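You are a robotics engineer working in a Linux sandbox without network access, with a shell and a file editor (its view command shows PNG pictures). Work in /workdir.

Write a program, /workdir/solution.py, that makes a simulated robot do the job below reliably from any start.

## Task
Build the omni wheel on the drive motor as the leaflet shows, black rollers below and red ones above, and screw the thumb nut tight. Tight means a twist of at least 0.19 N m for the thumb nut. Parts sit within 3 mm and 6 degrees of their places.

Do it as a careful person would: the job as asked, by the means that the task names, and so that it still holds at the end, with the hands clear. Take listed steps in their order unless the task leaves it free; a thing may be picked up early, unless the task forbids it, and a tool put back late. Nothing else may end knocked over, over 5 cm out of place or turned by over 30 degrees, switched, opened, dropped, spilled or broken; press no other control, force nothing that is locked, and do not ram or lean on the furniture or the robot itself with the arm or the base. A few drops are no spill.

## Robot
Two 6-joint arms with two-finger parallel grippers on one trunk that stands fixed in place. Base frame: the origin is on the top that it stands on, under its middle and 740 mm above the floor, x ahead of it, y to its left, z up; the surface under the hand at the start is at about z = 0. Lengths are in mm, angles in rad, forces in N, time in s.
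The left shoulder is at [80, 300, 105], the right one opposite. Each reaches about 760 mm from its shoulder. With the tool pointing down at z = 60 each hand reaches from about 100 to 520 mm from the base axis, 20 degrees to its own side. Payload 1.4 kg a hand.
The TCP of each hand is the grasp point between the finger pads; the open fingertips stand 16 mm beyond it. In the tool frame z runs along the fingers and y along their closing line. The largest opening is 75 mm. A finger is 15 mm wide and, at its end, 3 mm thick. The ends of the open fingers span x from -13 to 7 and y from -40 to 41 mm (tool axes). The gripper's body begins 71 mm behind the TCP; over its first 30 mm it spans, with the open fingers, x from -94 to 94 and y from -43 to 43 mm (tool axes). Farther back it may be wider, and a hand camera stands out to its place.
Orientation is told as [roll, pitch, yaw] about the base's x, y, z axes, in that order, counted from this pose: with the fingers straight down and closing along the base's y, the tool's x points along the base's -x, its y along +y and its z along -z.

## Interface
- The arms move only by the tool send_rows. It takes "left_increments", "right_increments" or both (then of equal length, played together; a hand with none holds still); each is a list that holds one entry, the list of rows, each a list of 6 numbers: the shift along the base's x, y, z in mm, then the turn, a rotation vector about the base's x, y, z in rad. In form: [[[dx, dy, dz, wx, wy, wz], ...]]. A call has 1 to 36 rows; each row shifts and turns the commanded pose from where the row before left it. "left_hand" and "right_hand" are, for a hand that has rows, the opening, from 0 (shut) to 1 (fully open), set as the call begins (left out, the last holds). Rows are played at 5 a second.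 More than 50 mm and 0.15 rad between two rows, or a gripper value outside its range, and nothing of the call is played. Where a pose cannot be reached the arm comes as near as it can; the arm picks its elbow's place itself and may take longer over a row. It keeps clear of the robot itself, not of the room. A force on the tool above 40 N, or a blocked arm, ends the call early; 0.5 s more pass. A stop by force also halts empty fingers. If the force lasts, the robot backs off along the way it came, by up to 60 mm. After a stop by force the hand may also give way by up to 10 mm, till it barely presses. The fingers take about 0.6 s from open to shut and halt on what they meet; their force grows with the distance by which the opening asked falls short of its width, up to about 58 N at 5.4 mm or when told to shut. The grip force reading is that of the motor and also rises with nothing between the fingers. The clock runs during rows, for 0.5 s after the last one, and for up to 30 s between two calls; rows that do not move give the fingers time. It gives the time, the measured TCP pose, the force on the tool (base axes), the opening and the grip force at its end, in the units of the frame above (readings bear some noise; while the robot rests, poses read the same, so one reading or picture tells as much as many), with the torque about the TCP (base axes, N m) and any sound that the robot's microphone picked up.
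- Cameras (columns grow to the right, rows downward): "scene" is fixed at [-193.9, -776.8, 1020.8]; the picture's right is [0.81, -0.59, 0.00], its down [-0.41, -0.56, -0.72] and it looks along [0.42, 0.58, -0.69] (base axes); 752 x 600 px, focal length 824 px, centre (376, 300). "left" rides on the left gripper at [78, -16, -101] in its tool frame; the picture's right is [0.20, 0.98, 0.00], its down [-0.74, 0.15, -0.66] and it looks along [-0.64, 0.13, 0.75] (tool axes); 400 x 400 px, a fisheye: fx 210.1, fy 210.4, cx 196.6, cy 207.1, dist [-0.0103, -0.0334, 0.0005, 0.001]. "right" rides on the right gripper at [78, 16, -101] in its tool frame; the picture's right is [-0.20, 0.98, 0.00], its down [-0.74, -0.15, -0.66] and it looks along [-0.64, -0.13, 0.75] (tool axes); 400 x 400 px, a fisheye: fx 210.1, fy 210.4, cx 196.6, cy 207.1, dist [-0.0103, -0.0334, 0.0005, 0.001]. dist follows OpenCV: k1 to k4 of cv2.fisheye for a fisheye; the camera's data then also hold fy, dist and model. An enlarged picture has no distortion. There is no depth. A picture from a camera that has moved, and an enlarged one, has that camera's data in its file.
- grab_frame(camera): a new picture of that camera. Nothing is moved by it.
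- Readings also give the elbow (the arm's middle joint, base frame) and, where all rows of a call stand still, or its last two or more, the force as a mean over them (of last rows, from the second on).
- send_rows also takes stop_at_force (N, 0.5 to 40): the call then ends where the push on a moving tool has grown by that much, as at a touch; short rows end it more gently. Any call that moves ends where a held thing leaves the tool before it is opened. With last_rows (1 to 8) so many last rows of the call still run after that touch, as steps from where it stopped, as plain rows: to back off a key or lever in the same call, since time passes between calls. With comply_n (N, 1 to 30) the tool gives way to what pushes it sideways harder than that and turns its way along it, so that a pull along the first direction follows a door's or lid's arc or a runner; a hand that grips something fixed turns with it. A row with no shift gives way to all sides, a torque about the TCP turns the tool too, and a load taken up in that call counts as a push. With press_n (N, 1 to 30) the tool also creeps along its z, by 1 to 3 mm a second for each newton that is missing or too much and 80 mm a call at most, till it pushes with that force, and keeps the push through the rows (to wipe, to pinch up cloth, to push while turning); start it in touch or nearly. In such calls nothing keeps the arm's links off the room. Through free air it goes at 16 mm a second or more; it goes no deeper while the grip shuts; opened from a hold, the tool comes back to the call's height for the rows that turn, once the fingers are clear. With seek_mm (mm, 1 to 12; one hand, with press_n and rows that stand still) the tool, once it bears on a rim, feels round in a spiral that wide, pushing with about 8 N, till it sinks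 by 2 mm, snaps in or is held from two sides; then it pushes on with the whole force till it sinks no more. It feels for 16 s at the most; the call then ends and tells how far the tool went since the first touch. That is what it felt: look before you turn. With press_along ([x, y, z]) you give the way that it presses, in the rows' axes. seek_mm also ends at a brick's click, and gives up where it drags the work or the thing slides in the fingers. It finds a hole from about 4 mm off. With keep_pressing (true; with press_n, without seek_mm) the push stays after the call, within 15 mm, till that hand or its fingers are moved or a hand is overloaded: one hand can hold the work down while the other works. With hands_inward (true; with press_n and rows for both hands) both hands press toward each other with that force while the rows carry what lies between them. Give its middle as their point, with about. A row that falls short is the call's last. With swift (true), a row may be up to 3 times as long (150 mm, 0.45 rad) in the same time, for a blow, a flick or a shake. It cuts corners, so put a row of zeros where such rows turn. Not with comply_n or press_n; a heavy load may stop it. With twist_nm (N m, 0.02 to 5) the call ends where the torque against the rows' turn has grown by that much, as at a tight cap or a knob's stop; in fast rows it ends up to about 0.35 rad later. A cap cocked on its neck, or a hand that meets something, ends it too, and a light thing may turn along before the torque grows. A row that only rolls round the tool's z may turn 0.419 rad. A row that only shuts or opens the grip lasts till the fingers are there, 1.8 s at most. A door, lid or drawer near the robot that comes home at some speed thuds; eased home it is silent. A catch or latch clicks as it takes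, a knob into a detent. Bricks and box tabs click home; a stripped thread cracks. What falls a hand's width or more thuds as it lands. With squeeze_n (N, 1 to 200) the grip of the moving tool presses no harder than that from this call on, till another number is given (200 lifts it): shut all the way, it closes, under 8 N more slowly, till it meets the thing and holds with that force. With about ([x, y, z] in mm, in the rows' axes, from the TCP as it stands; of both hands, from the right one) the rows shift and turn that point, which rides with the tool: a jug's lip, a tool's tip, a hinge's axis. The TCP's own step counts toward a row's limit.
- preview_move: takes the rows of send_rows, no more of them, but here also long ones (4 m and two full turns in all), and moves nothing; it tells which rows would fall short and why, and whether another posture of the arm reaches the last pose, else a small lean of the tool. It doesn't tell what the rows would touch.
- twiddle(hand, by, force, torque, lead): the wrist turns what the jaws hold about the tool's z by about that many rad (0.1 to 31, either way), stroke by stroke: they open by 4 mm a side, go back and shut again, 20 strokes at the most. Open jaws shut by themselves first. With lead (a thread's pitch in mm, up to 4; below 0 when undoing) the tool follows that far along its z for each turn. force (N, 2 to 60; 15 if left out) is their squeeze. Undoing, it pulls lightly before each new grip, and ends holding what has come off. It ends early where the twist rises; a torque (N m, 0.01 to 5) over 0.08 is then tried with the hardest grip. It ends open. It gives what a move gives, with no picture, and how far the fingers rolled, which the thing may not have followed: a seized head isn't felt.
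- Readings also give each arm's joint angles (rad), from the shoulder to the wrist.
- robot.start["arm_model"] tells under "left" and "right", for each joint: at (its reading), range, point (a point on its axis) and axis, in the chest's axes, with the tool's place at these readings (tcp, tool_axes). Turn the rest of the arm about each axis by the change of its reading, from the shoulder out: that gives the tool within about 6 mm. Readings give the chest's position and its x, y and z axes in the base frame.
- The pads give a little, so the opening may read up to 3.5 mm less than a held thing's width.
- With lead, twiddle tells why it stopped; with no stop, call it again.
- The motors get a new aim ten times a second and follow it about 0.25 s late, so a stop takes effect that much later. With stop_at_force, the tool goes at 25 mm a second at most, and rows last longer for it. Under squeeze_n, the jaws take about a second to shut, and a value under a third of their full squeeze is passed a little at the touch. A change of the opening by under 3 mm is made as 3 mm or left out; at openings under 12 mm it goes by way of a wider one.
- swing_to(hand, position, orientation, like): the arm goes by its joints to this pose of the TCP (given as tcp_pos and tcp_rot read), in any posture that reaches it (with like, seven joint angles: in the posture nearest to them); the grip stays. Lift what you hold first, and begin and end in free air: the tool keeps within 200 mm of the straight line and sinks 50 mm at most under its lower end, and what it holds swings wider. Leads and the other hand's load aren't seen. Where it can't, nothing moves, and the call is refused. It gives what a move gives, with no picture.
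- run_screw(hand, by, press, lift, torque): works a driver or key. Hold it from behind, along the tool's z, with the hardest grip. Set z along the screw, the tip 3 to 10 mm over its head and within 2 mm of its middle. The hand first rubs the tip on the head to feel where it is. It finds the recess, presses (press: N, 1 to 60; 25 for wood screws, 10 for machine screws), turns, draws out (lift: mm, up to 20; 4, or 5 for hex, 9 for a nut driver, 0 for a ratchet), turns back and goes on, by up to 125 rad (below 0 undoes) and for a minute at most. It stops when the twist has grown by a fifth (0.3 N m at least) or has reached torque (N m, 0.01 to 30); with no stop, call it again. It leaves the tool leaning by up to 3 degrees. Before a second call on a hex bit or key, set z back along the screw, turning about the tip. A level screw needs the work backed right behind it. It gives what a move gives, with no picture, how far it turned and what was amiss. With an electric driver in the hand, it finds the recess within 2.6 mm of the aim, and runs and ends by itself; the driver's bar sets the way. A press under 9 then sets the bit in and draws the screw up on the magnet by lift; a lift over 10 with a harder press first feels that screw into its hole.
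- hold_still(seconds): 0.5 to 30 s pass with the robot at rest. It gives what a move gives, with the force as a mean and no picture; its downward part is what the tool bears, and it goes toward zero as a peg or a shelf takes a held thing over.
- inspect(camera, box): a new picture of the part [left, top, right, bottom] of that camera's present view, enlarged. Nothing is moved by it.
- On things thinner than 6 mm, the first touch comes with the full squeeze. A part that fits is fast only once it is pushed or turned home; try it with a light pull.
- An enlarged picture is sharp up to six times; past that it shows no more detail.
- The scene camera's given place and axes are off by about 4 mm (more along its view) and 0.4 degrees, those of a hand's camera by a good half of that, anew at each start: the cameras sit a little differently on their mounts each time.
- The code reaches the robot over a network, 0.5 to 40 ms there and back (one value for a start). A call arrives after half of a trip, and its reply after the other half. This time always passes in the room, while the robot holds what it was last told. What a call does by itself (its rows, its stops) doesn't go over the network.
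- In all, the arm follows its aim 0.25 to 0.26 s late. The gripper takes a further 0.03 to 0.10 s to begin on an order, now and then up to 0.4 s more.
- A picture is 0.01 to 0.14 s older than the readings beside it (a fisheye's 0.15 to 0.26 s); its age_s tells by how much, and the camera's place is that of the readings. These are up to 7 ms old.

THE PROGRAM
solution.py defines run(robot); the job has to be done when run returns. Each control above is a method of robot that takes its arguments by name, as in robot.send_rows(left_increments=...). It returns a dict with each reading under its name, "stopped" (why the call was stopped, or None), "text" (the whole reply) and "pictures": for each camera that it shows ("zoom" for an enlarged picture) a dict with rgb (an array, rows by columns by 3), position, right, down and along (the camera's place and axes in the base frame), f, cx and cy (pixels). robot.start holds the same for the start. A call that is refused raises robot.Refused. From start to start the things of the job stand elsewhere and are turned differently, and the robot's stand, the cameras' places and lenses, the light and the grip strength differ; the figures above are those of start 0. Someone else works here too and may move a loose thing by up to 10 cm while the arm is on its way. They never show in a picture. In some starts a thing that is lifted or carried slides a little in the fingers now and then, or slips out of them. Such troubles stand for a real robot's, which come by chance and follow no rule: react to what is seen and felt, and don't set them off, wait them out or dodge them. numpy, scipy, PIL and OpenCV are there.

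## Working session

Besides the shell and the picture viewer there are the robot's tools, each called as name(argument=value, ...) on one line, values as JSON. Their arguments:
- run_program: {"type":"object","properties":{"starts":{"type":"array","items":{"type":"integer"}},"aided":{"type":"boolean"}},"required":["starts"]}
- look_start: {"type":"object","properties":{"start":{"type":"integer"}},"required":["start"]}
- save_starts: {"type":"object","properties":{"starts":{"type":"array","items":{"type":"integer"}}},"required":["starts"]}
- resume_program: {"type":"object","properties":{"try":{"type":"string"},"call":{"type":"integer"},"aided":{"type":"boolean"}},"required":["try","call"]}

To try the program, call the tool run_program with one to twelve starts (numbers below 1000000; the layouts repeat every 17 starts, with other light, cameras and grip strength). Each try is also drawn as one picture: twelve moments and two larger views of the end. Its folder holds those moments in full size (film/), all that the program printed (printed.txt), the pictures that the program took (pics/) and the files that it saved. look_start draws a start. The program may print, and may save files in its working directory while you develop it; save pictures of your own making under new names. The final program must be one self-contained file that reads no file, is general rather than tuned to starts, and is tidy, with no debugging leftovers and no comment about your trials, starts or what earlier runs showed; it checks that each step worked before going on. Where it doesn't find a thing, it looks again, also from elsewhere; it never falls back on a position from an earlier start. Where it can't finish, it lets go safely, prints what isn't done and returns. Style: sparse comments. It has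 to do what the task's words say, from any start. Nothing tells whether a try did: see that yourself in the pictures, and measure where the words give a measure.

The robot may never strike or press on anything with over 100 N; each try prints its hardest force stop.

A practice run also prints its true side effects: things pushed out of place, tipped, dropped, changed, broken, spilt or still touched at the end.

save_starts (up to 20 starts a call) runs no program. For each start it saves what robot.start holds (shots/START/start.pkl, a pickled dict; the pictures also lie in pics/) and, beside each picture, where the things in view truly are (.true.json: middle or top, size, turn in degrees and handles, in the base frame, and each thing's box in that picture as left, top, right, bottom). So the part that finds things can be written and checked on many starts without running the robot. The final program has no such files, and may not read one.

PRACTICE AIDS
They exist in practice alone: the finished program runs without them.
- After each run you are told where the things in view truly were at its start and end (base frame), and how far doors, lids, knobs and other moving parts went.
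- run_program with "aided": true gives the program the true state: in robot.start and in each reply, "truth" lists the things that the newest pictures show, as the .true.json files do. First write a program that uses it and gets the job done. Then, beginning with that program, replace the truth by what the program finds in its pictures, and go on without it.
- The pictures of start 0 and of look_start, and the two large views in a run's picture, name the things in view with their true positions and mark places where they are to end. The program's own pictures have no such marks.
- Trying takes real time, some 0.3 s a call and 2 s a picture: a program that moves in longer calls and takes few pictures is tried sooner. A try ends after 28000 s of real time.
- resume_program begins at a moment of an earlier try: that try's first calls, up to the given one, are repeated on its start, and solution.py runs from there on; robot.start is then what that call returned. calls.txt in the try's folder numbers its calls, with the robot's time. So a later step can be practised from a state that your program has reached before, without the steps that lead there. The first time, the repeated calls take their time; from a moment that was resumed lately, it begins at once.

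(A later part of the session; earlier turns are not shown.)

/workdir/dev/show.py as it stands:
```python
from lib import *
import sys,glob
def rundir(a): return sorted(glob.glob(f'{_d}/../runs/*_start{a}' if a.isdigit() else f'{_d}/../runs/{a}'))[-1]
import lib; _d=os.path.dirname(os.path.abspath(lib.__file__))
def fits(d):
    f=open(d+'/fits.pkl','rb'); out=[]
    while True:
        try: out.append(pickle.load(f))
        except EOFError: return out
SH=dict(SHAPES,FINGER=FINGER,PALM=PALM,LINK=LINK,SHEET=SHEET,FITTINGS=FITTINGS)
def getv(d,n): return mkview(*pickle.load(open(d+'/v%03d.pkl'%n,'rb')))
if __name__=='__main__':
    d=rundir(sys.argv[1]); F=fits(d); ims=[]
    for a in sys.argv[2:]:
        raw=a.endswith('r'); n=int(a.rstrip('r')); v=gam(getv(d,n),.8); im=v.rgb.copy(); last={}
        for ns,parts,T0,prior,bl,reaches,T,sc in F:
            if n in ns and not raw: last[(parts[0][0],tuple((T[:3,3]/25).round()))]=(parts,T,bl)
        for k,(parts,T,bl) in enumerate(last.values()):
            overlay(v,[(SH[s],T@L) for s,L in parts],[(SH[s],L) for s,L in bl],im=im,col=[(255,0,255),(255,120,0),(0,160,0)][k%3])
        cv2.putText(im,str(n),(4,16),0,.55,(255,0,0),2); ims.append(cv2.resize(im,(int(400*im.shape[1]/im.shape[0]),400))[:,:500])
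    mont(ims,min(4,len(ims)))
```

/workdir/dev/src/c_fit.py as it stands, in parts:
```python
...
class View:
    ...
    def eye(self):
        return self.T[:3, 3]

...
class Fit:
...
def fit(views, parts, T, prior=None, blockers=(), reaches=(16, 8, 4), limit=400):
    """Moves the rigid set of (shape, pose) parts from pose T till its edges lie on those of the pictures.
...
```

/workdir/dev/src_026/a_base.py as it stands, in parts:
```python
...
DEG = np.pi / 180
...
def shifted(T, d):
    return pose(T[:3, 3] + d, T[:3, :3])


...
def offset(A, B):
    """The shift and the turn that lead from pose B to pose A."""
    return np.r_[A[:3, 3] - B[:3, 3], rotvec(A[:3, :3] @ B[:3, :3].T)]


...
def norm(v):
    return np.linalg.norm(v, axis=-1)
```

```bash
cd /workdir; d=runs/027_start163; grep -v '^  fit\|^  mv\|^seat' $d/log.txt | awk '/INJECT drop black/{f=1} f' | grep -v '^search.*\(white\|blue\|yellow\|nut\|red\|rack\)' | cut -c1-220 | head -90
```

```text
INJECT drop black [-15.2  -0.6  -0. ]
SETBACK injected drop
search scene black rough [ 67.5 117.5] merit 0.27 120 at [ 67.1 116.8  20.5] -> [ 67.1 116.8  21. ] 107.59 0.23
search scene black rough [ 215. -265.] merit 0.84 155 at [ 222.  -271.1   11.5] -> [ 222.  -271.1   21. ] 37.03 0.32
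doubts {'white': 0.0, 'black': -0.26, 'blue': -0.26, 'red': -0.85, 'yellow': -0.3, 'nut': -0.31, 'motor': 0.0}
SURVEY 4s motor [488.1  44.2] 103.67 ('leaflet', array([ 451., -387.,    0.]), -179) ('rack', array([ 205., -106.,    0.]), 14) ('black', array([ 222., -271.,   21.]), 37) ('blue', array([690., 135.,  -4.]), 44) ('red', 
ADD black call 240 t 283.50 cpu 88.73
PLAN black 4.20 left pitch 20.00 [-5.3  0.   8.7] [-0.3 46.  88.5]
spot black 0.88 104 [  0.2 -22.4   0.3  -0.6   1.    0.1]
pick 20 [  2.4 -15.4 -28.8  -0.7   0.7   0.9]
pick 0 [ -2.    2.9 -26.3   0.8   0.2  -0.3]
pick 0 [-0.3 -0.8 -9.7  0.6  0.2 -0.2]
pick 0 [-1.4  3.1 -8.   1.   0.4  0. ]
pick 0 [-1.5  4.2 -5.8  1.3  0.4 -0.1]
pick 0 [-1.6  4.1 -5.9  1.3  0.4 -0. ]
SETBACK the hand does not get to the black
search scene black rough [ 217.5 -265. ] merit 0.83 156 at [ 223.4 -272.9   10.5] -> [ 223.4 -272.9   21. ] 37.24 0.48
doubts {'white': 0.0, 'black': -0.25, 'blue': -0.26, 'red': -0.85, 'yellow': -0.3, 'nut': -0.3, 'motor': 0.0}
SURVEY 4s motor [488.1  44.2] 103.67 ('leaflet', array([ 451., -387.,    0.]), -179) ('rack', array([ 205., -106.,    0.]), 14) ('black', array([ 223., -273.,   21.]), 37) ('blue', array([690., 135.,  -4.]), 44) ('red', 
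ADD black call 265 t 283.50 cpu 95.63
PLAN black 7.33 left pitch 20.00 [-5.3  0.   8.7] [-0.3 46.  88.5]
spot black 0.86 108 [  0.8 -20.4   1.    0.3   1.2   0.5]
pick 20 [  5.7 -18.  -17.7  -2.1   0.6   0.7]
pick 0 [  0.5   0.  -18.5   0.1  -0.4  -0.1]
pick 0 [ 1.3 -4.5 -5.2 -0.4 -0.2 -0.1]
pick 0 [ 0.5 -3.2 -5.4 -0.2 -0.2 -0.1]
pick 0 [ 0.5 -2.2 -5.6 -0.1 -0.2 -0.1]
pick 0 [-0.6  1.5 -5.8  0.3 -0.  -0.1]
SETBACK the hand does not get to the black
search scene black rough [ 220. -270.] merit 0.82 151 at [ 226.1 -276.6   11.4] -> [ 226.1 -276.6   21. ] 37.13 0.41
doubts {'white': 0.0, 'black': -0.24, 'blue': -0.26, 'red': -0.85, 'yellow': -0.3, 'nut': -0.32, 'motor': 0.0}
SURVEY 4s motor [488.1  44.2] 103.67 ('leaflet', array([ 451., -387.,    0.]), -179) ('rack', array([ 205., -106.,    0.]), 14) ('black', array([ 226., -277.,   21.]), 37) ('blue', array([690., 135.,  -4.]), 44) ('red', 
ADD black call 290 t 283.50 cpu 103.47
PLAN black 8.51 left pitch 30.00 [-6.7  0.   7.7] [-0.3 46.  88.5]
spot black 0.82 113 [ -1.2 -21.5   1.6  -0.6   0.8   0.7]
pick 20 [ -1.3 -15.5 -16.7  -1.3   0.4   0.4]
pick 0 [-4.4  2.4 -9.2 -0.4 -0.4  0.3]
pick 0 [-4.   2.3 -6.6  0.5  0.4 -0.6]
pick 0 [-3.9  2.  -6.6  0.9  0.7 -0.2]
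pick 0 [-3.8  1.9 -6.4  0.9  0.6 -0.2]
pick 0 [-4.1  2.  -6.8  0.9  0.5 -0.2]
SETBACK the hand does not get to the black
search scene black rough [ 217.5 -270. ] merit 0.83 151 at [ 224.8 -276.7   11.3] -> [ 224.8 -276.7   21. ] 37.35 0.55
doubts {'white': 0.0, 'black': -0.25, 'blue': -0.26, 'red': -0.85, 'yellow': -0.3, 'nut': -0.32, 'motor': 0.0}
SURVEY 4s motor [488.1  44.2] 103.67 ('leaflet', array([ 451., -387.,    0.]), -179) ('rack', array([ 205., -106.,    0.]), 14) ('black', array([ 225., -277.,   21.]), 37) ('blue', array([690., 135.,  -4.]), 44) ('red', 
ADD black call 315 t 283.50 cpu 111.52
PLAN black 8.93 left pitch 20.00 [-10.3   0.    8.7] [-0.3 46.  88.5]
spot black 0.85 105 [ -0.8 -21.8   1.5  -0.5   0.4   0.8]
pick 20 [  0.  -20.5 -18.3  -1.9   0.4   1. ]
pick 0 [ -0.7  -1.2 -12.4  -0.5  -0.2   0.1]
pick 0 [-0.8 -2.8 -6.7 -0.5 -0.1 -0.6]
pick 0 [-0.5 -2.8 -6.4 -0.2  0.1 -0.6]
pick 0 [-0.9  2.8 -6.8  1.2  0.2 -0.1]
pick 0 [-0.8  2.7 -6.8  1.2  0.2 -0. ]
SETBACK the hand does not get to the black
search scene black rough [ 217.5 -270. ] merit 0.82 152 at [ 224.8 -276.7   11.3] -> [ 224.8 -276.7   21. ] 37.40 0.56
doubts {'white': 0.0, 'black': -0.24, 'blue': -0.26, 'red': -0.85, 'yellow': -0.3, 'nut': -0.31, 'motor': 0.0}
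SURVEY 4s motor [488.1  44.2] 103.67 ('leaflet', array([ 451., -387.,    0.]), -179) ('rack', array([ 205., -106.,    0.]), 14) ('black', array([ 225., -277.,   21.]), 37) ('blue', array([690., 135.,  -4.]), 44) ('red', 
ADD black call 340 t 283.50 cpu 118.37
PLAN black 11.03 right pitch 5.00 [-1.1  0.  10.1] [-0.3 46.  88.5]
spot black 0.86 98 [  4.3  -7.7 -12.   -0.4   1.4   2. ]
pick 20 [  2.3  -7.3 -43.2   0.5  -0.8   2.2]
pick 0 [ -0.3  -1.4 -19.7   0.   -0.1  -0.1]
pick 0 [-0.5 -1.4 -3.7 -0.2 -0.  -0.2]
pick 0 [ 1.8 -0.9  1.3  0.3 -1.9  0. ]
pick 0 [-2.1 -1.1 -0.4  0.3 -0.4  0.1]
pick 0 [-1.  -0.4 -1.2  0.5 -0.8  0.1]
gap 26.00 20.20
held [ 1.   1.2  1.4  0.1  0.8 -0.3] 26.00
spot motor 0.78 504 [-6.5  8.1  0.2  0.  -1.1  1.1]
line 42 above 97.08 miss [-8.2  9. ] turn [0.4 0.1 0.7]
line 42 above 42.71 miss [-1.8  0.2] turn [0.  0.  0.4]
line 19.50 above 42.71 miss [-1.8  0.2] turn [0.  0.  0.4]
line 19.50 above 20.05 miss [0.1 1.1] turn [0. 0. 0.]
line 19.50 above 20.31 miss [0.6 0.5] turn [-0.2 -0.1 -0. ]
line 19.50 above 20.91 miss [-1.6 -1.3] turn [-0.4 -0.1 -0.1]
line 19.50 above 20.20 miss [-0.2  0.1] turn [-0.3 -0.1  0.3]
roller left 0.00 [ 0.2  0.2 -0.3 -2.   0.1 -0.1] read 101.10 [-5.7, -3.5, -2.4]
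LIES black [ 0.1 -0.2  0.4 -0.   0.1 -0.4] 0.83 z 88.94 yaw 104.88
ADD blue call 383 t 582.80 cpu 123.26
PLAN blue 10.84 left pitch 50.00 [-5.4 -5.4 37.3] [ 0.  0. 92.]
spot blue 0.80 581 [  9.4 -10.9   9.2  -0.5  -1.9   0.8]
pick 20 [  7.   -6.2 -12.3  -0.4  -2.6   1.5]
pick 0 [ 1.4 -3.1 -5.7 -0.3 -1.2 -0. ]
pick 0 [-1.8  1.7 -8.4  1.3 -0.2  0.3]
pick 0 [ 1.4 -1.3  7.  -0.2 -0.8  0.1]
pick 0 [ 1.7 -1.7  6.4 -0.4 -0.8 -0.2]
pick 0 [ 1.5  0.5  6.5  0.4 -0.8 -0. ]
gap 32.90 56.50
held [ 0.6  0.3  3.5  0.3 -0.5  0.1] 32.90
```

```bash
cd /workdir; d=runs/027_start163; grep -v '^  fit\|^  mv\|^seat' $d/log.txt | awk '/ADD blue call 383/{f=1} f' | grep -v '^search.*\(white\|yellow\|nut\|red\|rack\)' | cut -c1-200 | head -70; grep -n 'spot motor\|  fit.*motor' $d/log.txt | tail -30 | cut -c1-150 | head -12
```

```text
ADD blue call 383 t 582.80 cpu 123.26
PLAN blue 10.84 left pitch 50.00 [-5.4 -5.4 37.3] [ 0.  0. 92.]
spot blue 0.80 581 [  9.4 -10.9   9.2  -0.5  -1.9   0.8]
pick 20 [  7.   -6.2 -12.3  -0.4  -2.6   1.5]
pick 0 [ 1.4 -3.1 -5.7 -0.3 -1.2 -0. ]
pick 0 [-1.8  1.7 -8.4  1.3 -0.2  0.3]
pick 0 [ 1.4 -1.3  7.  -0.2 -0.8  0.1]
pick 0 [ 1.7 -1.7  6.4 -0.4 -0.8 -0.2]
pick 0 [ 1.5  0.5  6.5  0.4 -0.8 -0. ]
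gap 32.90 56.50
held [ 0.6  0.3  3.5  0.3 -0.5  0.1] 32.90
spot motor 0.74 418 [ 11.8 -11.8   5.   -1.5  -1.6  -1.3]
line 13 above 39.02 miss [  8.5 -11.2] turn [-1.  -1.8 -1.1]
line 13 above 10.05 miss [-0.3 -2.7] turn [-0.1  0.3  0.1]
line 13 above 10.39 miss [ 0.3 -0.7] turn [ 0.5 -0.  -0.3]
line 10 above 27.39 miss [-0.7 -0.1] turn [-0.5 -1.8 -0.3]
line 10 above 4.73 miss [ 1.7 -1.8] turn [ 0.1 -0.2 -0. ]
line 10 above 10.61 miss [ 0.2 -0.6] turn [ 0.4 -0.1 -0.2]
plate left 21.08 [ 0.1  0.1 21.1 -1.   0.3 -0.1] read 159.50 [2.7, -1.8, -0.6]
plate left 2.58 [-0.2 -0.8  2.6  0.5 -0.9 -0. ] read 143.10 [-0.5, -0.6, 1.3]
plate left -2.82 [-1.2 -2.  -2.8  1.5 -1.4  0.6] read 137.60 [-3.4, 2.0, 2.9]
spot motor 0.31 434 [ 1.9 -2.   5.  -1.3 -2.2  1.4]
SETBACK the motor is not where it was
search scene motor rough [477.5  57.5] merit 0.25 521 at [476.1  57.9  -1.1] -> [476.1  57.9   0. ] -166.24 0.51
search scene motor rough [  87.5 -470. ] merit 0.04 40 at [  86.7 -481.8   -0.3] -> [  86.7 -481.8    0. ] -134.05 0.54
search scene motor rough [312.5 247.5] merit 0.00 0 at [312.5 247.5   0. ] -> [312.5 247.5   0. ] 7.50 0.00
doubts {'white': 0.0, 'black': 0.0, 'blue': 0.0, 'red': -0.85, 'yellow': -0.3, 'nut': -0.31, 'motor': 9.0}
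search left motor rough [507.5  40. ] merit 0.31 467 at [495.9  44.6   7.2] -> [491.3  47.1   0. ] -75.81 1.72
search left motor rough [ 180. -570.] merit 0.13 308 at [ 172.7 -572.2    2.2] -> [ 172.6 -571.4    0. ] -173.11 3.94
search left motor rough [930.  127.5] merit 0.04 14 at [925.2 118.4   1. ] -> [924.8 118.5   0. ] 165.22 2.24
doubts {'white': 0.0, 'black': 0.0, 'blue': 0.0, 'red': -0.85, 'yellow': -0.3, 'nut': -0.31, 'motor': 9.0}
search left motor rough [497.5  52.5] merit 0.34 469 at [496.8  50.7  -1.6] -> [497.8  50.1   0. ] -165.73 2.20
search left motor rough [487.5 105. ] merit 0.13 486 at [501.3  91.3  -7.6] -> [506.4  88.6   0. ] 102.23 6.84
search left motor rough [600.  -22.5] merit 0.10 448 at [617.5 -20.9 -14.1] -> [624.  -25.1   0. ] -80.78 2.78
doubts {'white': 0.0, 'black': 0.0, 'blue': 0.0, 'red': -0.85, 'yellow': -0.3, 'nut': -0.31, 'motor': 9.0}
search right motor rough [490.  60.] merit 0.31 456 at [484.1  54.9   2.4] -> [482.9  53.9   0. ] 104.80 0.88
search right motor rough [ 940.  -112.5] merit 0.01 32 at [ 891.1 -110.5    1. ] -> [ 890.7 -110.6    0. ] 107.31 1.24
search right motor rough [107.5 382.5] merit 0.20 380 at [117.6 393.5 -14.5] -> [117.6 400.8   0. ] 174.44 1.43
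doubts {'white': 0.0, 'black': 0.0, 'blue': 0.0, 'red': -0.85, 'yellow': -0.3, 'nut': -0.31, 'motor': 9.0}
search right motor rough [465.  45.] merit 0.31 472 at [493.6  67.1 -19.6] -> [502.3  76.    0. ] 105.70 4.54
search right motor rough [ 227.5 -580. ] merit 0.10 496 at [ 218.6 -582.4   -1.9] -> [ 219.2 -584.3    0. ] -175.39 3.08
search right motor rough [557.5 147.5] merit 0.23 384 at [506.1 115.9  16.2] -> [500.  109.2   0. ] 99.68 7.61
doubts {'white': 0.0, 'black': 0.0, 'blue': 0.0, 'red': -0.85, 'yellow': -0.3, 'nut': -0.31, 'motor': 9.0}
search left motor rough [505.  35.] merit 0.30 454 at [491.3  36.8   6. ] -> [487.6  38.4   0. ] -166.06 2.41
search left motor rough [  5.  -42.5] merit 0.11 224 at [-10.5 -52.8  -4.7] -> [-11.8 -58.    0. ] -128.74 3.07
search left motor rough [-260.  -107.5] merit 0.13 452 at [-266.3 -100.8    6.4] -> [-263.2  -97.8    0. ] -179.43 1.35
doubts {'white': 0.0, 'black': 0.0, 'blue': 0.0, 'red': -0.85, 'yellow': -0.3, 'nut': -0.31, 'motor': 9.0}
search left motor rough [-10.  -47.5] merit 0.14 284 at [ -6.1 -43.1  -8.1] -> [ -6.5 -52.    0. ] 15.70 1.92
search left motor rough [-282.5 -100. ] merit 0.17 354 at [-277.8  -97.4   10.5] -> [-273.   -91.8    0. ] -88.96 2.62
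search left motor rough [   7.5 -107.5] merit 0.11 275 at [  -9.6 -116.2    9. ] -> [  -9.3 -108.4    0. ] -77.67 1.74
doubts {'white': 0.0, 'black': 0.0, 'blue': 0.0, 'red': -0.85, 'yellow': -0.3, 'nut': -0.31, 'motor': 9.0}
doubts {'white': 0.0, 'black': 0.0, 'blue': 0.0, 'red': -0.85, 'yellow': -0.3, 'nut': -0.31, 'motor': 9.0}
search right motor rough [505.   82.5] merit 0.30 460 at [485.3  66.4   8.9] -> [480.8  63.4   0. ] -165.19 0.78
search right motor rough [ 5. 30.] merit 0.14 348 at [ 6.2 24.5  9.1] -> [ 8.7 13.2  0. ] 42.40 4.32
search right motor rough [ 35. 285.] merit 0.23 242 at [ 30.  251.7  23. ] -> [ 30.9 236.6   0. ] -88.27 3.06
doubts {'white': 0.0, 'black': 0.0, 'blue': 0.0, 'red': -0.85, 'yellow': -0.3, 'nut': -0.31, 'motor': 9.0}
search right motor rough [-2.5 52.5] merit 0.12 288 at [-6.  38.8  9.3] -> [-5.6 28.3  0. ] 62.58 2.95
search right motor rough [-15. 100.] merit 0.14 281 at [ 2.3 95.7 14.8] -> [ 2.4 82.   0. ] -76.01 2.57
search right motor rough [ 77.5 302.5] merit 0.17 254 at [ 73.6 278.8  13.4] -> [ 72.6 271.    0. ] -88.04 5.50
doubts {'white': 0.0, 'black': 0.0, 'blue': 0.0, 'red': -0.85, 'yellow': -0.3, 'nut': -0.31, 'motor': 9.0}
search right motor rough [  47.5 -597.5] merit 0.01 492 at [  58.9 -612.6   -0.1] -> [  58.9 -612.7    0. ] -118.38 1.39
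search right motor rough [  70. -585.] merit 0.08 492 at [  89.6 -584.7   -1.6] -> [  89.3 -586.7    0. ] -175.44 3.90
search right motor rough [ 225. -580.] merit 0.07 508 at [ 225.6 -581.3    2.9] -> [ 224.3 -578.     0. ] -174.44 4.34
SURVEY 64s motor [488.2  43.3] 103.48 ('leaflet', array([ 451., -387.,    0.]), -179) ('rack', array([ 205., -106.,    0.]), 14) ('red', array([ 167., -142.,   22.]), 14) ('red', array([143., -45.,  2
ADD blue call 494 t 766.00 cpu 196.28
spot motor 0.30 424 [ 2.4 -1.4  3.7 -1.2 -2.   1.3]
SETBACK the motor is not where it was
search scene motor rough [480.   57.5] merit 0.25 522 at [476.4  57.8  -1.5] -> [476.4  57.8   0. ] -166.24 0.54
search scene motor rough [  87.5 -470. ] merit 0.05 49 at [  86.2 -476.8    0.1] -> [  86.2 -476.8    0. ] 142.84 0.04
search scene motor rough [320.  252.5] merit 0.00 0 at [320.  252.5   0. ] -> [320.  252.5   0. ] 7.50 0.00
2454:  fit [636] motor s 0.12 n 339 d [-0.1  1.1  0.7  0.  -0.2  0. ]
2461:  fit [639] motor s 0.31 n 454 d [ 3.5  2.2 -1.8  0.2  0.1 -0.6]
2462:  fit [639] motor s 0.31 n 452 d [-0.  -0.1  0.1 -0.   0.   0.1]
2464:  fit [640] motor s 0.13 n 391 d [-1.3  8.  -9.5 -0.2  0.8 -0.4]
2465:  fit [640] motor s 0.12 n 356 d [-1.6  7.  -9.4 -0.5 -1.7  1.1]
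2467:  fit [641] motor s 0.21 n 267 d [-0.   7.5 -5.2  0.7 -0.4  0.1]
2468:  fit [641] motor s 0.21 n 266 d [-0.3  0.  -0.1  0.2 -0.2 -0. ]
2472:  fit [643] motor s 0.13 n 292 d [-0.2  1.4 -3.  -1.2  0.8  0.4]
2473:  fit [643] motor s 0.13 n 299 d [ 0.5 -2.5  1.5 -0.6 -1.1 -0.4]
2475:  fit [644] motor s 0.23 n 289 d [ 2.4  9.9 -8.9 -6.2  1.2 -0.4]
2476:  fit [644] motor s 0.21 n 271 d [ 0.2  6.1 -5.5 -4.  -0.1 -0.2]
2478:  fit [645] motor s 0.34 n 158 d [ 1.5  8.5 -5.6 -3.3  0.2 -0.6]
```

```bash
cd /workdir; d=runs/027_start163; grep -v '^  mv\|^seat' $d/log.txt | awk '/plate left 21.08/{f=1} f' | cut -c1-160 | head -30
```

```text
plate left 21.08 [ 0.1  0.1 21.1 -1.   0.3 -0.1] read 159.50 [2.7, -1.8, -0.6]
  fit [239, 240] blue s 0.76 n 996 d [ 0.2 -0.1 -0.3  0.  -0.1  0.1]
  fit [239, 240] motor s 0.42 n 440 d [ 0.7 -0.9  1.2  0.8  1.5 -0.7]
  fit [239, 240] white s 0.27 n 238 d [ 0.   0.1  0.7 -0.   0.3  0.6]
plate left 2.58 [-0.2 -0.8  2.6  0.5 -0.9 -0. ] read 143.10 [-0.5, -0.6, 1.3]
  fit [241, 242] blue s 0.78 n 922 d [ 0.2  0.3  0.  -0.2 -0.2 -0.1]
  fit [241, 242] motor s 0.41 n 340 d [ 1.5 -1.  -0.4  0.6  1.3 -0.8]
  fit [241, 242] white s 0.56 n 74 d [-0.1 -0.   0.2  0.   0.  -0.2]
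plate left -2.82 [-1.2 -2.  -2.8  1.5 -1.4  0.6] read 137.60 [-3.4, 2.0, 2.9]
  fit [243, 244] motor s 0.28 n 398 d [ 0.3  0.4 -0.1 -0.5 -0.6 -0.2]
  fit [245] motor s 0.31 n 436 d [ 0.   0.   0.1 -0.1  0.  -0. ]
  fit [245] motor s 0.31 n 434 d [ 0. -0. -0.  0. -0. -0.]
  fit [245] motor s 0.21 n 431 d [-4.2  0.6  5.2 -1.4 -0.5  1.4]
  fit [245] motor s 0.21 n 430 d [-3.5  0.8  5.2 -1.  -0.5  1. ]
  fit [245] motor s 0.31 n 429 d [ 0.3  0.  -0.3 -0.1  0.1 -0. ]
  fit [245] motor s 0.31 n 429 d [-0.1  0.   0.  -0.  -0.   0. ]
  fit [245] motor s 0.13 n 434 d [-1.3  0.1  0.4  1.1 -0.2  0.5]
  fit [245] motor s 0.16 n 443 d [ 0.1  0.1 -0.2  0.2  0.3  0.2]
  fit [245] motor s 0.12 n 447 d [-0.3 -0.   0.  -0.6  0.2  0.3]
  fit [245] motor s 0.11 n 461 d [ 0.2  0.1  0.4 -0.1  0.4  0. ]
  fit [245] motor s 0.13 n 401 d [ 3.8 -1.6  0.4  1.8  0.7  0.2]
  fit [245] motor s 0.12 n 398 d [ 0.2 -0.1  0.9  0.2 -1.   0.2]
spot motor 0.31 434 [ 1.9 -2.   5.  -1.3 -2.2  1.4]
SETBACK the motor is not where it was
  fit [247] rack s 0.79 n 553 d [ 0.2 -0.2 -0.4 -0.1  0.  -0. ]
  fit [247] rack s 0.79 n 553 d [ 0. -0. -0. -0.  0. -0.]
search scene rack rough [ 202.5 -102.5] merit 0.79 553 at [ 205.  -106.4   -6.1] -> [ 205.  -106.4    0. ] 14.13 0.55
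  fit [247] black s 0.22 n 156 d [-1.9  0.  -0.8  0.2 -0.8  1.1]
  fit [247] red s 0.16 n 157 d [-1.7 -0.3 -0.5  0.  -0.4  0.5]
  fit [247] black s 0.17 n 157 d [-0.9 -0.8  0.   0.1 -0.2  0.3]
```

```bash
cd /workdir/dev; python3 show.py 027_start163 238 240 242 244 245 244r 245r 243
```

```text
(no output)
```

View /tmp/m.png

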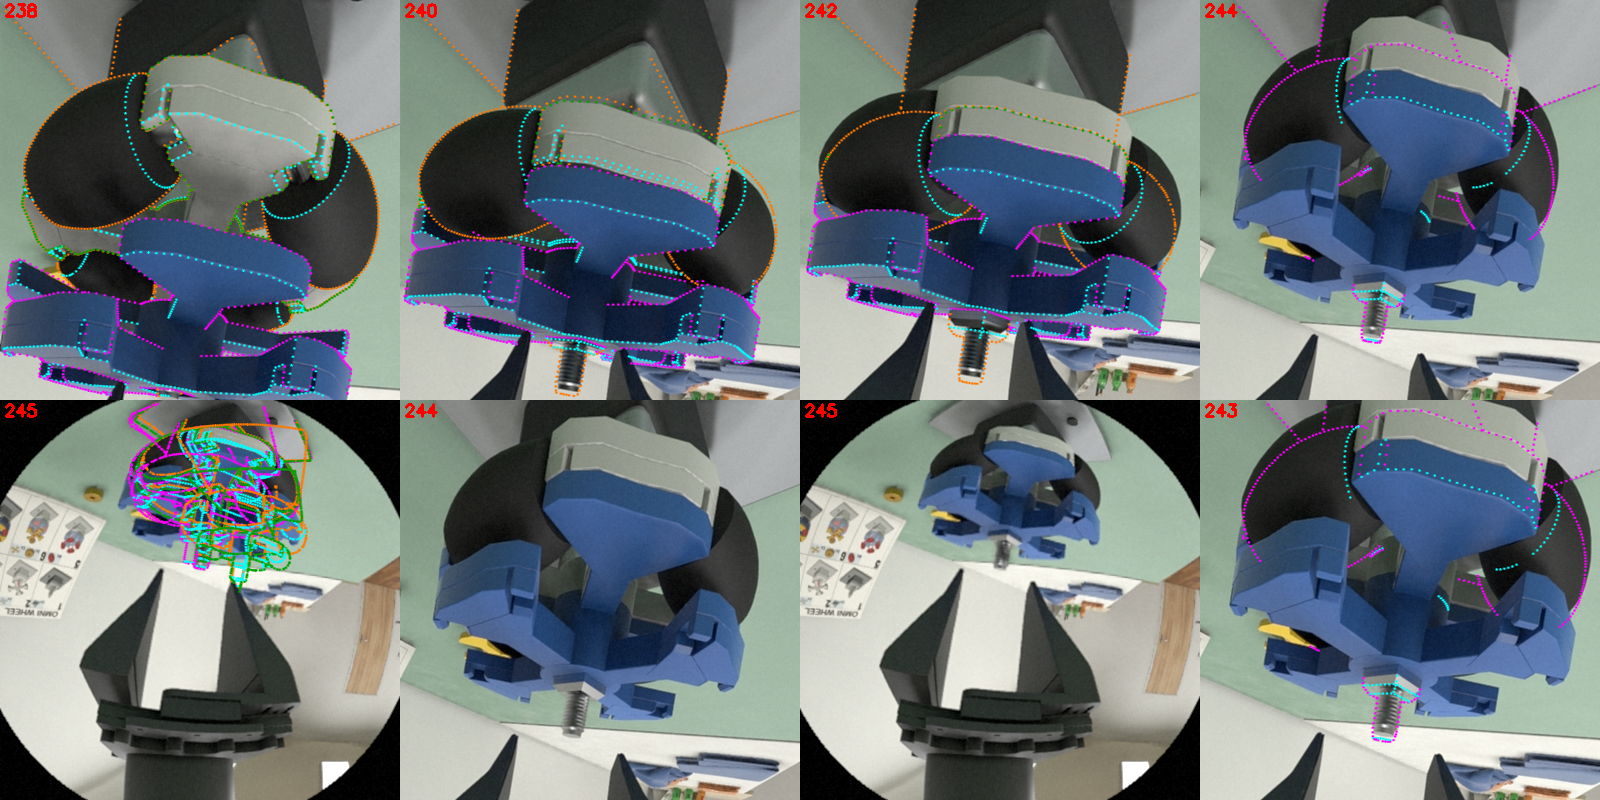

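```bash
cd /workdir/dev; cat > t1.py <<'E'
from show import *
import time
d=rundir('027_start163'); F=fits(d)
np.set_printoptions(precision=1,suppress=True)
for ns,parts,T0,prior,bl,reaches,T,sc in F:
    if ns and ns[0] in (237,239,241,243) and parts[0][0]=='motor':
        V=[getv(d,n) for n in ns]; P=[(SH[s],L) for s,L in parts]; B=[(SH[s],L) for s,L in bl]
        print(ns,round(sc,2))
        for dd in [np.zeros(3)]+[s*e for e in np.eye(3) for s in (-5,5)]:
            t=time.time(); S=shifted(T0,dd); f=fit(V,P,S,(S,prior[1]),B)
            o=offset(f.T,T0); print('   ',dd,round(f.score,2),f.count,o[:3],o[3:]/DEG,round(time.time()-t,2))
E
python3 t1.py
```

```text
[237, 238] 0.64
    [0. 0. 0.] 0.64 562 [ 0.3  0.6 -0.2] [-0.   0.   0.1] 0.08
    [-5. -0. -0.] 0.64 559 [ 0.3  0.6 -0.2] [-0.  -0.   0.1] 0.09
    [5. 0. 0.] 0.62 571 [ 0.4  0.6 -0.2] [-0.   0.1  0.1] 0.09
    [-0. -5. -0.] 0.37 570 [ 2.2 -2.5 -1.2] [ 1.1 -0.   1.1] 0.09
    [0. 5. 0.] 0.64 566 [ 0.3  0.6 -0.2] [-0.   0.   0.1] 0.09
    [-0. -0. -5.] 0.29 560 [-1.3  1.2 -1.2] [-0.4 -1.8  0.1] 0.09
    [0. 0. 5.] 0.3 549 [ 4. -2.  0.] [1.4 1.9 0.5] 0.09
[239, 240] 0.42
    [0. 0. 0.] 0.42 440 [ 0.7 -0.9  1.2] [ 0.8  1.5 -0.7] 0.08
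    [-5. -0. -0.] 0.3 471 [-2.1  0.   0.4] [ 0.2 -0.2 -0.4] 0.08
    [5. 0. 0.] 0.53 427 [ 0.7 -1.5  1.8] [ 1.4  1.8 -0.9] 0.08
    [-0. -5. -0.] 0.52 426 [ 0.7 -1.6  1.7] [ 1.4  1.8 -0.9] 0.08
    [0. 5. 0.] 0.31 464 [-1.4  2.2  1.8] [-1.2  0.4 -1.1] 0.08
    [-0. -0. -5.] 0.24 470 [-0.8 -0.1 -2.1] [-0.5 -1.3 -0.1] 0.08
    [0. 0. 5.] 0.51 426 [ 0.5 -1.5  2. ] [ 1.3  1.6 -0.9] 0.08
[241, 242] 0.41
    [0. 0. 0.] 0.41 340 [ 1.5 -1.  -0.4] [ 0.6  1.3 -0.8] 0.08
    [-5. -0. -0.] 0.6 405 [-1.4  0.5 -2.4] [-0.6 -1.   0.3] 0.08
    [5. 0. 0.] 0.36 347 [ 2.9 -1.1 -1.3] [ 0.5  1.4 -1.1] 0.08
    [-0. -5. -0.] 0.36 345 [ 1.6 -2.5 -1. ] [1.2 1.  0.8] 0.08
    [0. 5. 0.] 0.41 428 [-1.9  1.3 -1.7] [-0.8 -0.8 -1.5] 0.08
    [-0. -0. -5.] 0.62 388 [-1.3  0.4 -2.6] [-0.6 -0.9  0.3] 0.08
    [0. 0. 5.] 0.36 352 [ 0.1 -0.6  0.7] [ 0.7  1.2 -0. ] 0.08
[243, 244] 0.28
    [0. 0. 0.] 0.28 398 [ 0.3  0.4 -0.1] [-0.5 -0.6 -0.2] 0.08
    [-5. -0. -0.] 0.46 428 [-2.1  1.5 -2.1] [-1.4 -3.1  1.2] 0.08
    [5. 0. 0.] 0.25 359 [ 3.1 -0.7 -0.3] [-0.1  0.5 -0.5] 0.08
    [-0. -5. -0.] 0.24 401 [ 0.9 -2.2 -1.8] [ 0.  -1.3  0.3] 0.08
    [0. 5. 0.] 0.26 420 [0.1 1.3 0.5] [-0.8 -0.4 -1. ] 0.09
    [-0. -0. -5.] 0.47 426 [-1.9  1.5 -2.2] [-1.4 -3.1  1.3] 0.08
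    [0. 0. 5.] 0.24 374 [ 2.4 -0.3  1.8] [ 0.5  1.4 -0.3] 0.08
```

```bash
cd /workdir/dev; cat > t2.py <<'E'
from show import *
import time
np.set_printoptions(precision=1,suppress=True)
allsc=[]
for d in sorted(glob.glob('/workdir/runs/026_start*')):
  for ns,parts,T0,prior,bl,reaches,T,sc in fits(d):
    if len(ns)==2 and parts[0][0]=='motor':
        allsc.append(sc)
        if sc>0.6: continue
        V=[getv(d,n) for n in ns]; P=[(SH[s],L) for s,L in parts]; B=[(SH[s],L) for s,L in bl]
        found=Fit(T,sc,100)
        for _ in range(2):
            starts=[shifted(found.T,x) for x in np.r_[5*np.eye(3),-5*np.eye(3)]]
            found=max([found]+[fit(V,P,S,(S,prior[1]),B) for S in starts],key=lambda f:f.score)
        o=offset(found.T,T)
        if norm(o[:3])>0.5: print(d[-3:],ns,len(parts),round(sc,2),round(found.score,2),found.count,o[:3],o[3:]/DEG)
print(len(allsc),np.percentile(allsc,[0,1,5,10,25,50,90])*100)
E
python3 t2.py
```

```text
139 [156, 157] 6 0.53 0.55 405 [ 0.3 -0.2 -0.7] [1. 1. 0.]
140 [58, 59] 2 0.4 0.44 611 [ 0.8 -0.6 -1.8] [ 0.9  0.7 -0.8]
140 [83, 84] 3 0.45 0.52 547 [ 0.   0.4 -0.4] [-0.5  0.9  0.4]
142 [93, 94] 3 0.52 0.59 562 [ 0.5 -0.5 -0.4] [ 1.   1.6 -0.9]
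143 [81, 82] 3 0.14 0.69 635 [-3.4 -5.9  1.3] [-0.4  0.1 -0.8]
148 [241, 242] 12 0.58 0.59 352 [-0.6 -0.2  0.7] [-0.2  0.4  0. ]
149 [111, 112] 5 0.34 0.62 545 [ 0.1 -1.8  0.2] [ 0.7 -0.2 -0.1]
149 [265, 266] 12 0.48 0.64 405 [-0.4 -0.1  0.2] [ 0.  -0.1 -0.4]
149 [268, 269] 12 0.33 0.57 405 [1.3 0.2 2.3] [-1.6  0.3  0.9]
151 [68, 69] 3 0.13 0.62 671 [-4.3  2.9 -0.5] [ 0.1 -0.1  0.8]
168 [103, 104] 3 0.18 0.72 616 [-4.5  3.  -0.1] [0.  0.1 0.2]
168 [299, 300] 12 0.54 0.59 344 [-0.1 -0.2  0.6] [ 0.6  0.1 -0.1]
1307 [13.2 51.8 57.1 59.1 62.3 67.4 74.5]
```

```bash
cd /workdir; for s in 140:red 136:black 142:black 103:red; do d=runs/027_start${s%:*}; echo == $d; grep -v '^  fit\|^  mv' $d/log.txt | tac | awk '{print} /INJECT drop/{exit}' | tac | grep -v '^seat.* 0.[0-3]\|^search.*\(white\|blue\|yellow\|nut\|rack\)\|merit 0.[0-2]\|^doubts' | cut -c1-200 | sed 's/array//g' | head -34; done
```

```text
== runs/027_start140
INJECT drop red [-10.8  -4.   -0. ]
SETBACK injected drop
search scene red rough [525. -15.] merit 0.51 71 at [522.4 -17.6  20.7] -> [522.4 -17.6  21. ] 68.50 0.97
search left red rough [ 517.5 -120. ] merit 0.53 95 at [ 529.4 -128.7   10.7] -> [ 533.5 -132.3   21. ] 120.48 7.65
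search left red rough [652.5  50. ] merit 0.34 127 at [632.9  61.   28.1] -> [629.4  62.2  21. ] 171.54 2.93
search left red rough [ 530. -245.] merit 0.48 95 at [ 552.4 -259.3    6.6] -> [ 556.7 -264.2   21. ] 101.02 0.84
search left red rough [475.  -97.5] merit 0.32 38 at [ 484.6 -106.8   10.2] -> [ 488.6 -111.3   21. ] 111.22 13.78
search right red rough [ 412.5 -130. ] merit 0.41 185 at [ 393.7 -141.9   41.1] -> [ 376.7 -151.6   21. ] 79.80 18.24
search left red rough [ 545.  -212.5] merit 0.37 160 at [ 520.8 -193.    39.6] -> [ 514.4 -187.4   21. ] 39.92 3.08
search left red rough [ 582.5 -267.5] merit 0.37 148 at [ 602.  -287.6    4. ] -> [ 607.  -292.2   21. ] 55.49 4.44
search right red rough [ 347.5 -142.5] merit 0.32 191 at [ 348.6 -146.9   18.6] -> [ 350.9 -146.3   21. ] 65.96 19.82
SURVEY 33s motor [314.   13.2] 114.56 ('leaflet', ([405., 290.,   0.]), -46) ('yellow', ([172., 175.,  15.]), 30) ('nut', ([478., -52.,   0.]), 0)
ADD red call 518 t 734.70 cpu 159.88
SETBACK no red part is in sight and in reach
search scene red rough [522.5 -17.5] merit 0.49 71 at [522.7 -17.7  20.4] -> [522.7 -17.7  21. ] 68.62 0.29
search left red rough [652.5  52.5] merit 0.39 113 at [677.8  53.7  10. ] -> [683.1  52.   21. ] -148.40 2.18
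search left red rough [ 515. -120.] merit 0.51 80 at [ 512.9 -111.6   20.7] -> [ 513.  -111.7   21. ] 127.04 5.03
search left red rough [ 532.5 -245. ] merit 0.54 104 at [ 533.9 -234.6   18.7] -> [ 534.6 -235.4   21. ] 101.05 4.36
search right red rough [ 412.5 -130. ] merit 0.40 185 at [ 395.4 -141.    39.3] -> [ 380.1 -149.8   21. ] 81.15 17.87
search left red rough [632.5  42.5] merit 0.33 188 at [656.9  44.4   9.2] -> [662.3  42.8  21. ] -140.83 0.96
search left red rough [ 542.5 -210. ] merit 0.32 153 at [ 562.1 -231.7   12.7] -> [ 564.8 -234.1   21. ] 44.89 1.04
search left red rough [ 580.  -267.5] merit 0.37 145 at [ 598.9 -285.7    4.9] -> [ 603.7 -290.1   21. ] 55.91 4.53
search right red rough [382.5 177.5] merit 0.50 65 at [354.2 152.3  28.2] -> [351.5 148.8  21. ] 59.47 14.39
SURVEY 35s motor [314.   13.2] 114.56 ('leaflet', ([405., 290.,   0.]), -46) ('yellow', ([172., 175.,  15.]), 30) ('nut', ([478., -53.,   0.]), 4)
ADD red call 589 t 832.20 cpu 196.67
SETBACK no red part is in sight and in reach
search scene red rough [525. -15.] merit 0.50 74 at [522.5 -17.7  20.7] -> [522.5 -17.7  21. ] 68.53 0.91
search left red rough [ 517.5 -122.5] merit 0.52 77 at [ 510.8 -112.2   23.5] -> [ 509.8 -111.3   21. ] 125.38 5.84
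search left red rough [652.5  50. ] merit 0.39 124 at [676.6  52.   11.3] -> [681.2  50.5  21. ] -151.87 3.65
search left red rough [ 535.  -247.5] merit 0.51 87 at [ 514.9 -212.7   32.9] -> [ 511.2 -208.5   21. ] 91.25 3.43
search left red rough [475. -95.] merit 0.44 54 at [ 482.9 -102.1   10.9] -> [ 486.7 -106.4   21. ] 114.58 13.07
search left red rough [632.5  45. ] merit 0.30 199 at [630.9  39.2  20.4] -> [631.2  39.1  21. ] -161.07 12.04
search left red rough [ 545.  -207.5] merit 0.41 135 at [ 549.6 -213.7   23.2] -> [ 548.8 -213.1   21. ] 52.30 4.84
search left red rough [ 582.5 -265. ] merit 0.37 147 at [ 604.1 -286.4    4.1] -> [ 609.1 -290.9   21. ] 56.34 3.33
== runs/027_start136
INJECT drop black [21.  5.  0.]
SETBACK injected drop
seat -45 -75 black 0.85
seat -45 -25 red 0.79
seat -45 75 red 0.80
seat 45 -75 red 0.79
search scene black rough [-90.   57.5] merit 0.33 193 at [-88.   58.3  20.7] -> [-88.   58.3  21. ] 68.89 0.39
search left black rough [ 490. -455.] merit 0.49 144 at [ 512.5 -488.     2.2] -> [ 515.8 -494.    21. ] -154.67 11.14
search left black rough [ 332.5 -212.5] merit 0.37 142 at [ 322.7 -192.5   29.9] -> [ 320.4 -187.6   21. ] 88.82 3.53
search left red rough [ 432.5 -302.5] merit 0.50 192 at [ 403.1 -245.7   44.2] -> [ 397.1 -235.6   21. ] 81.07 8.82
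search left red rough [ 340. -365.] merit 0.75 192 at [ 319.1 -302.7   44. ] -> [ 315.1 -292.1   21. ] 61.82 1.93
search left red rough [ 450.  -427.5] merit 0.43 150 at [ 455.9 -451.4    4.7] -> [ 458.7 -457.2   21. ] 37.88 3.09
search left red rough [ 537.5 -355. ] merit 0.78 160 at [ 499.9 -299.3   41.9] -> [ 494.7 -291.9   21. ] 59.98 2.75
search left red rough [ 517.5 -330. ] merit 0.77 162 at [ 499.2 -297.8   42.7] -> [ 493.7 -290.2   21. ] 60.20 2.54
search left red rough [ 435. -405.] merit 0.52 177 at [ 409.4 -349.1   47.1] -> [ 404.3 -339.1   21. ] 60.93 1.21
seat -45 -25 red 0.85
seat -45 75 red 0.82
seat 45 -75 red 0.86
seat 45 25 red 0.80
seat 45 75 black 0.83
search right black rough [405.  117.5] merit 0.38 82 at [404.3 114.1  20.5] -> [404.5 114.3  21. ] 59.85 8.80
search right black rough [ 487.5 -332.5] merit 0.44 150 at [ 493.4 -339.1   16.3] -> [ 496.8 -339.9   21. ] 73.07 5.42
seat -45 -75 black 0.84
seat -45 -25 red 0.84
seat -45 75 red 0.88
seat 45 -75 red 0.81
seat 45 25 red 0.81
search right black rough [ 492.5 -360. ] merit 0.77 179 at [ 464.7 -356.2   38. ] -> [ 450.5 -353.5   21. ] 64.41 0.95
SURVEY 33s motor [306.3 -31.2] 101.87 ('leaflet', ([682.,   4.,   0.]), -93) ('rack', ([ 410., -284.,    0.]), 63) ('blue', ([353., 410.,  -5.]), 120) ('yellow', ([441., 207.,  10.
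ADD black call 305 t 362.10 cpu 117.03
PLAN black 10.11 right pitch 15.00 [-4.5  0.   9.1] [-46.    0.4  88.5]
spot black 0.84 96 [ 4.7  1.9 -0.4  1.9 -1.5  0.5]
pick 20 [  5.    0.2 -32.4   1.7  -0.9   0.4]
pick 0 [ -3.6  -0.3 -22.1   0.2   0.5   0.3]
== runs/027_start142
INJECT drop black [-5.2 13.7  0. ]
SETBACK injected drop
search scene black rough [-202.5   57.5] merit 0.32 192 at [-201.1   58.5   21. ] -> [-201.1   58.5   21. ] 116.97 0.23
seat -45 -25 red 0.74
seat -45 75 red 0.76
seat 45 -75 red 0.67
seat 45 -25 black 0.77
seat 45 25 red 0.79
search left black rough [  80. -180.] merit 0.36 105 at [  83.5 -181.3   29.7] -> [  84.  -175.3   21. ] 88.89 13.44
search left black rough [502.5 -25. ] merit 0.40 48 at [481.6  -7.2  30.4] -> [476.5  -3.7  21. ] 92.52 1.45
search left black rough [ 375.  -192.5] merit 0.40 176 at [ 357.  -158.1   37.1] -> [ 351.8 -149.5   21. ] 115.42 11.01
search left black rough [365.  80.] merit 0.30 105 at [363.1  71.7  21.1] -> [363.   71.8  21. ] 150.86 2.60
search left black rough [315.   42.5] merit 0.34 121 at [319.2  40.2  19.6] -> [319.9  39.1  21. ] 123.03 5.71
seat -45 -25 red 0.83
seat -45 75 red 0.87
seat 45 -75 red 0.84
seat 45 -25 black 0.80
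seat 45 25 red 0.79
search right black rough [ 360.  -187.5] merit 0.70 152 at [ 362.3 -184.5   10.3] -> [ 374.2 -181.6   21. ] 108.07 1.57
SURVEY 21s motor [352.6  45. ] 175.00 ('leaflet', ([632., -43.,   0.]), -92) ('blue', ([450., 471.,  -1.]), 6) ('yellow', ([430., 202.,  11.]), 18) ('rack', ([ 318., -143.,    0.])
ADD black call 239 t 307.00 cpu 101.46
PLAN black 4.20 right pitch 25.00 [-6.   0.   8.2] [ -0.1 -46.   88.5]
spot rack 0.89 484 [-6.2 -3.7  0.3 -0.7  2.2 -1.4]
pick 20 [ -2.8  -2.2 -35.8   0.4   1.9  -0.7]
pick 0 [  0.8  -0.8 -21.7  -0.1   0.4  -0.4]
pick 0 [ 2.3  0.5  1.1  0.1  0.1 -0.3]
pick 0 [ 1.   1.3  0.7  0.3  0.5 -0.3]
pick 0 [ 0.2 -0.8  0.3 -0.2  0.6 -0.3]
gap 25.80 18.50
held [ 0.6  1.8 -0.5 -0.4 -0.1  0.4] 25.80
spot motor 0.77 558 [-7.   1.4  0.2  1.   1.5 -0.9]
line 42 above 99.94 miss [-1.5 -4.1] turn [ 0.   0.7 -1.1]
line 42 above 40.62 miss [ 1.5 -0.6] turn [-0.1 -0.6 -0.1]
line 19.50 above 40.62 miss [ 1.5 -0.6] turn [-0.1 -0.6 -0.1]
== runs/027_start103
INJECT drop red [-10.3 -11.5  -0. ]
SETBACK injected drop
seat -45 75 red 0.84
seat 45 -75 red 0.79
seat 45 25 red 0.78
search scene red rough [ 312.5 -247.5] merit 0.88 153 at [ 313.6 -248.4   18.4] -> [ 313.6 -248.4   21. ] 56.94 0.51
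SURVEY 4s motor [314.1  38.7] 66.33 ('leaflet', ([647., 107.,   0.]), -85) ('rack', ([ 321., -188.,    0.]), 83) ('red', ([ 240., -223.,   22.]), 83) ('red', ([ 401., -154.,   22.]
ADD red call 302 t 421.00 cpu 107.80
PLAN red 1.98 left pitch 30.00 [-6.7  0.   7.7] [ 33.5  31.5 116.5]
spot rack 0.78 359 [15.1 -3.3 -2.5  2.2  0.4 -2.9]
pick 20 [ 15.6  -0.7 -34.4   2.6   0.3  -3.3]
pick 0 [ -3.3  -0.3 -24.8   0.7   0.4  -0.3]
pick 0 [ 2.3  0.1 -6.  -0.   0.   0.4]
pick 0 [ 2.3 -0.9  6.3 -0.9 -0.2  0.5]
pick 0 [ 1.9 -0.2  6.  -0.6  0.   0.8]
pick 0 [ 0.5 -0.2  5.6 -0.7  0.5  0.9]
SETBACK the hand does not get to the red
seat -45 75 red 0.84
seat 45 -75 red 0.78
seat 45 25 red 0.78
search scene red rough [ 312.5 -247.5] merit 0.89 153 at [ 313.6 -248.4   18.5] -> [ 313.6 -248.4   21. ] 56.91 0.41
SURVEY 3s motor [314.1  38.7] 66.33 ('leaflet', ([647., 107.,   0.]), -85) ('rack', ([ 321., -188.,    0.]), 83) ('red', ([ 240., -223.,   22.]), 83) ('red', ([ 401., -154.,   22.]
ADD red call 326 t 450.20 cpu 116.33
PLAN red 3.37 right pitch 25.00 [-6.   0.   8.2] [-33.5 -31.5 116.5]
spot rack 0.77 493 [ -1.3 -17.5  -5.5  -1.7   1.   -1.1]
pick 20 [ -0.4 -13.  -35.9  -1.    0.4  -0.7]
pick 0 [  1.4   1.1 -20.3  -0.   -0.1  -0.3]
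pick 0 [-1.5  0.9  0.1 -0.2 -0.2  0.2]
pick 0 [-0.  -0.2  0.2 -0.5 -0.6  0.1]
gap 25.70 19.10
held [ 0.3  0.4 -0.9  0.7 -0.4  0.1] 25.70
spot motor 0.66 380 [  5.5 -16.7  -3.1   0.2  -0.9  -0.1]
line 42 above 73.40 miss [  3.2 -15.2] turn [ 0.3 -0.8 -0.5]
line 42 above 44.67 miss [-1.8  0.4] turn [ 0.  -0.1  0.1]
```

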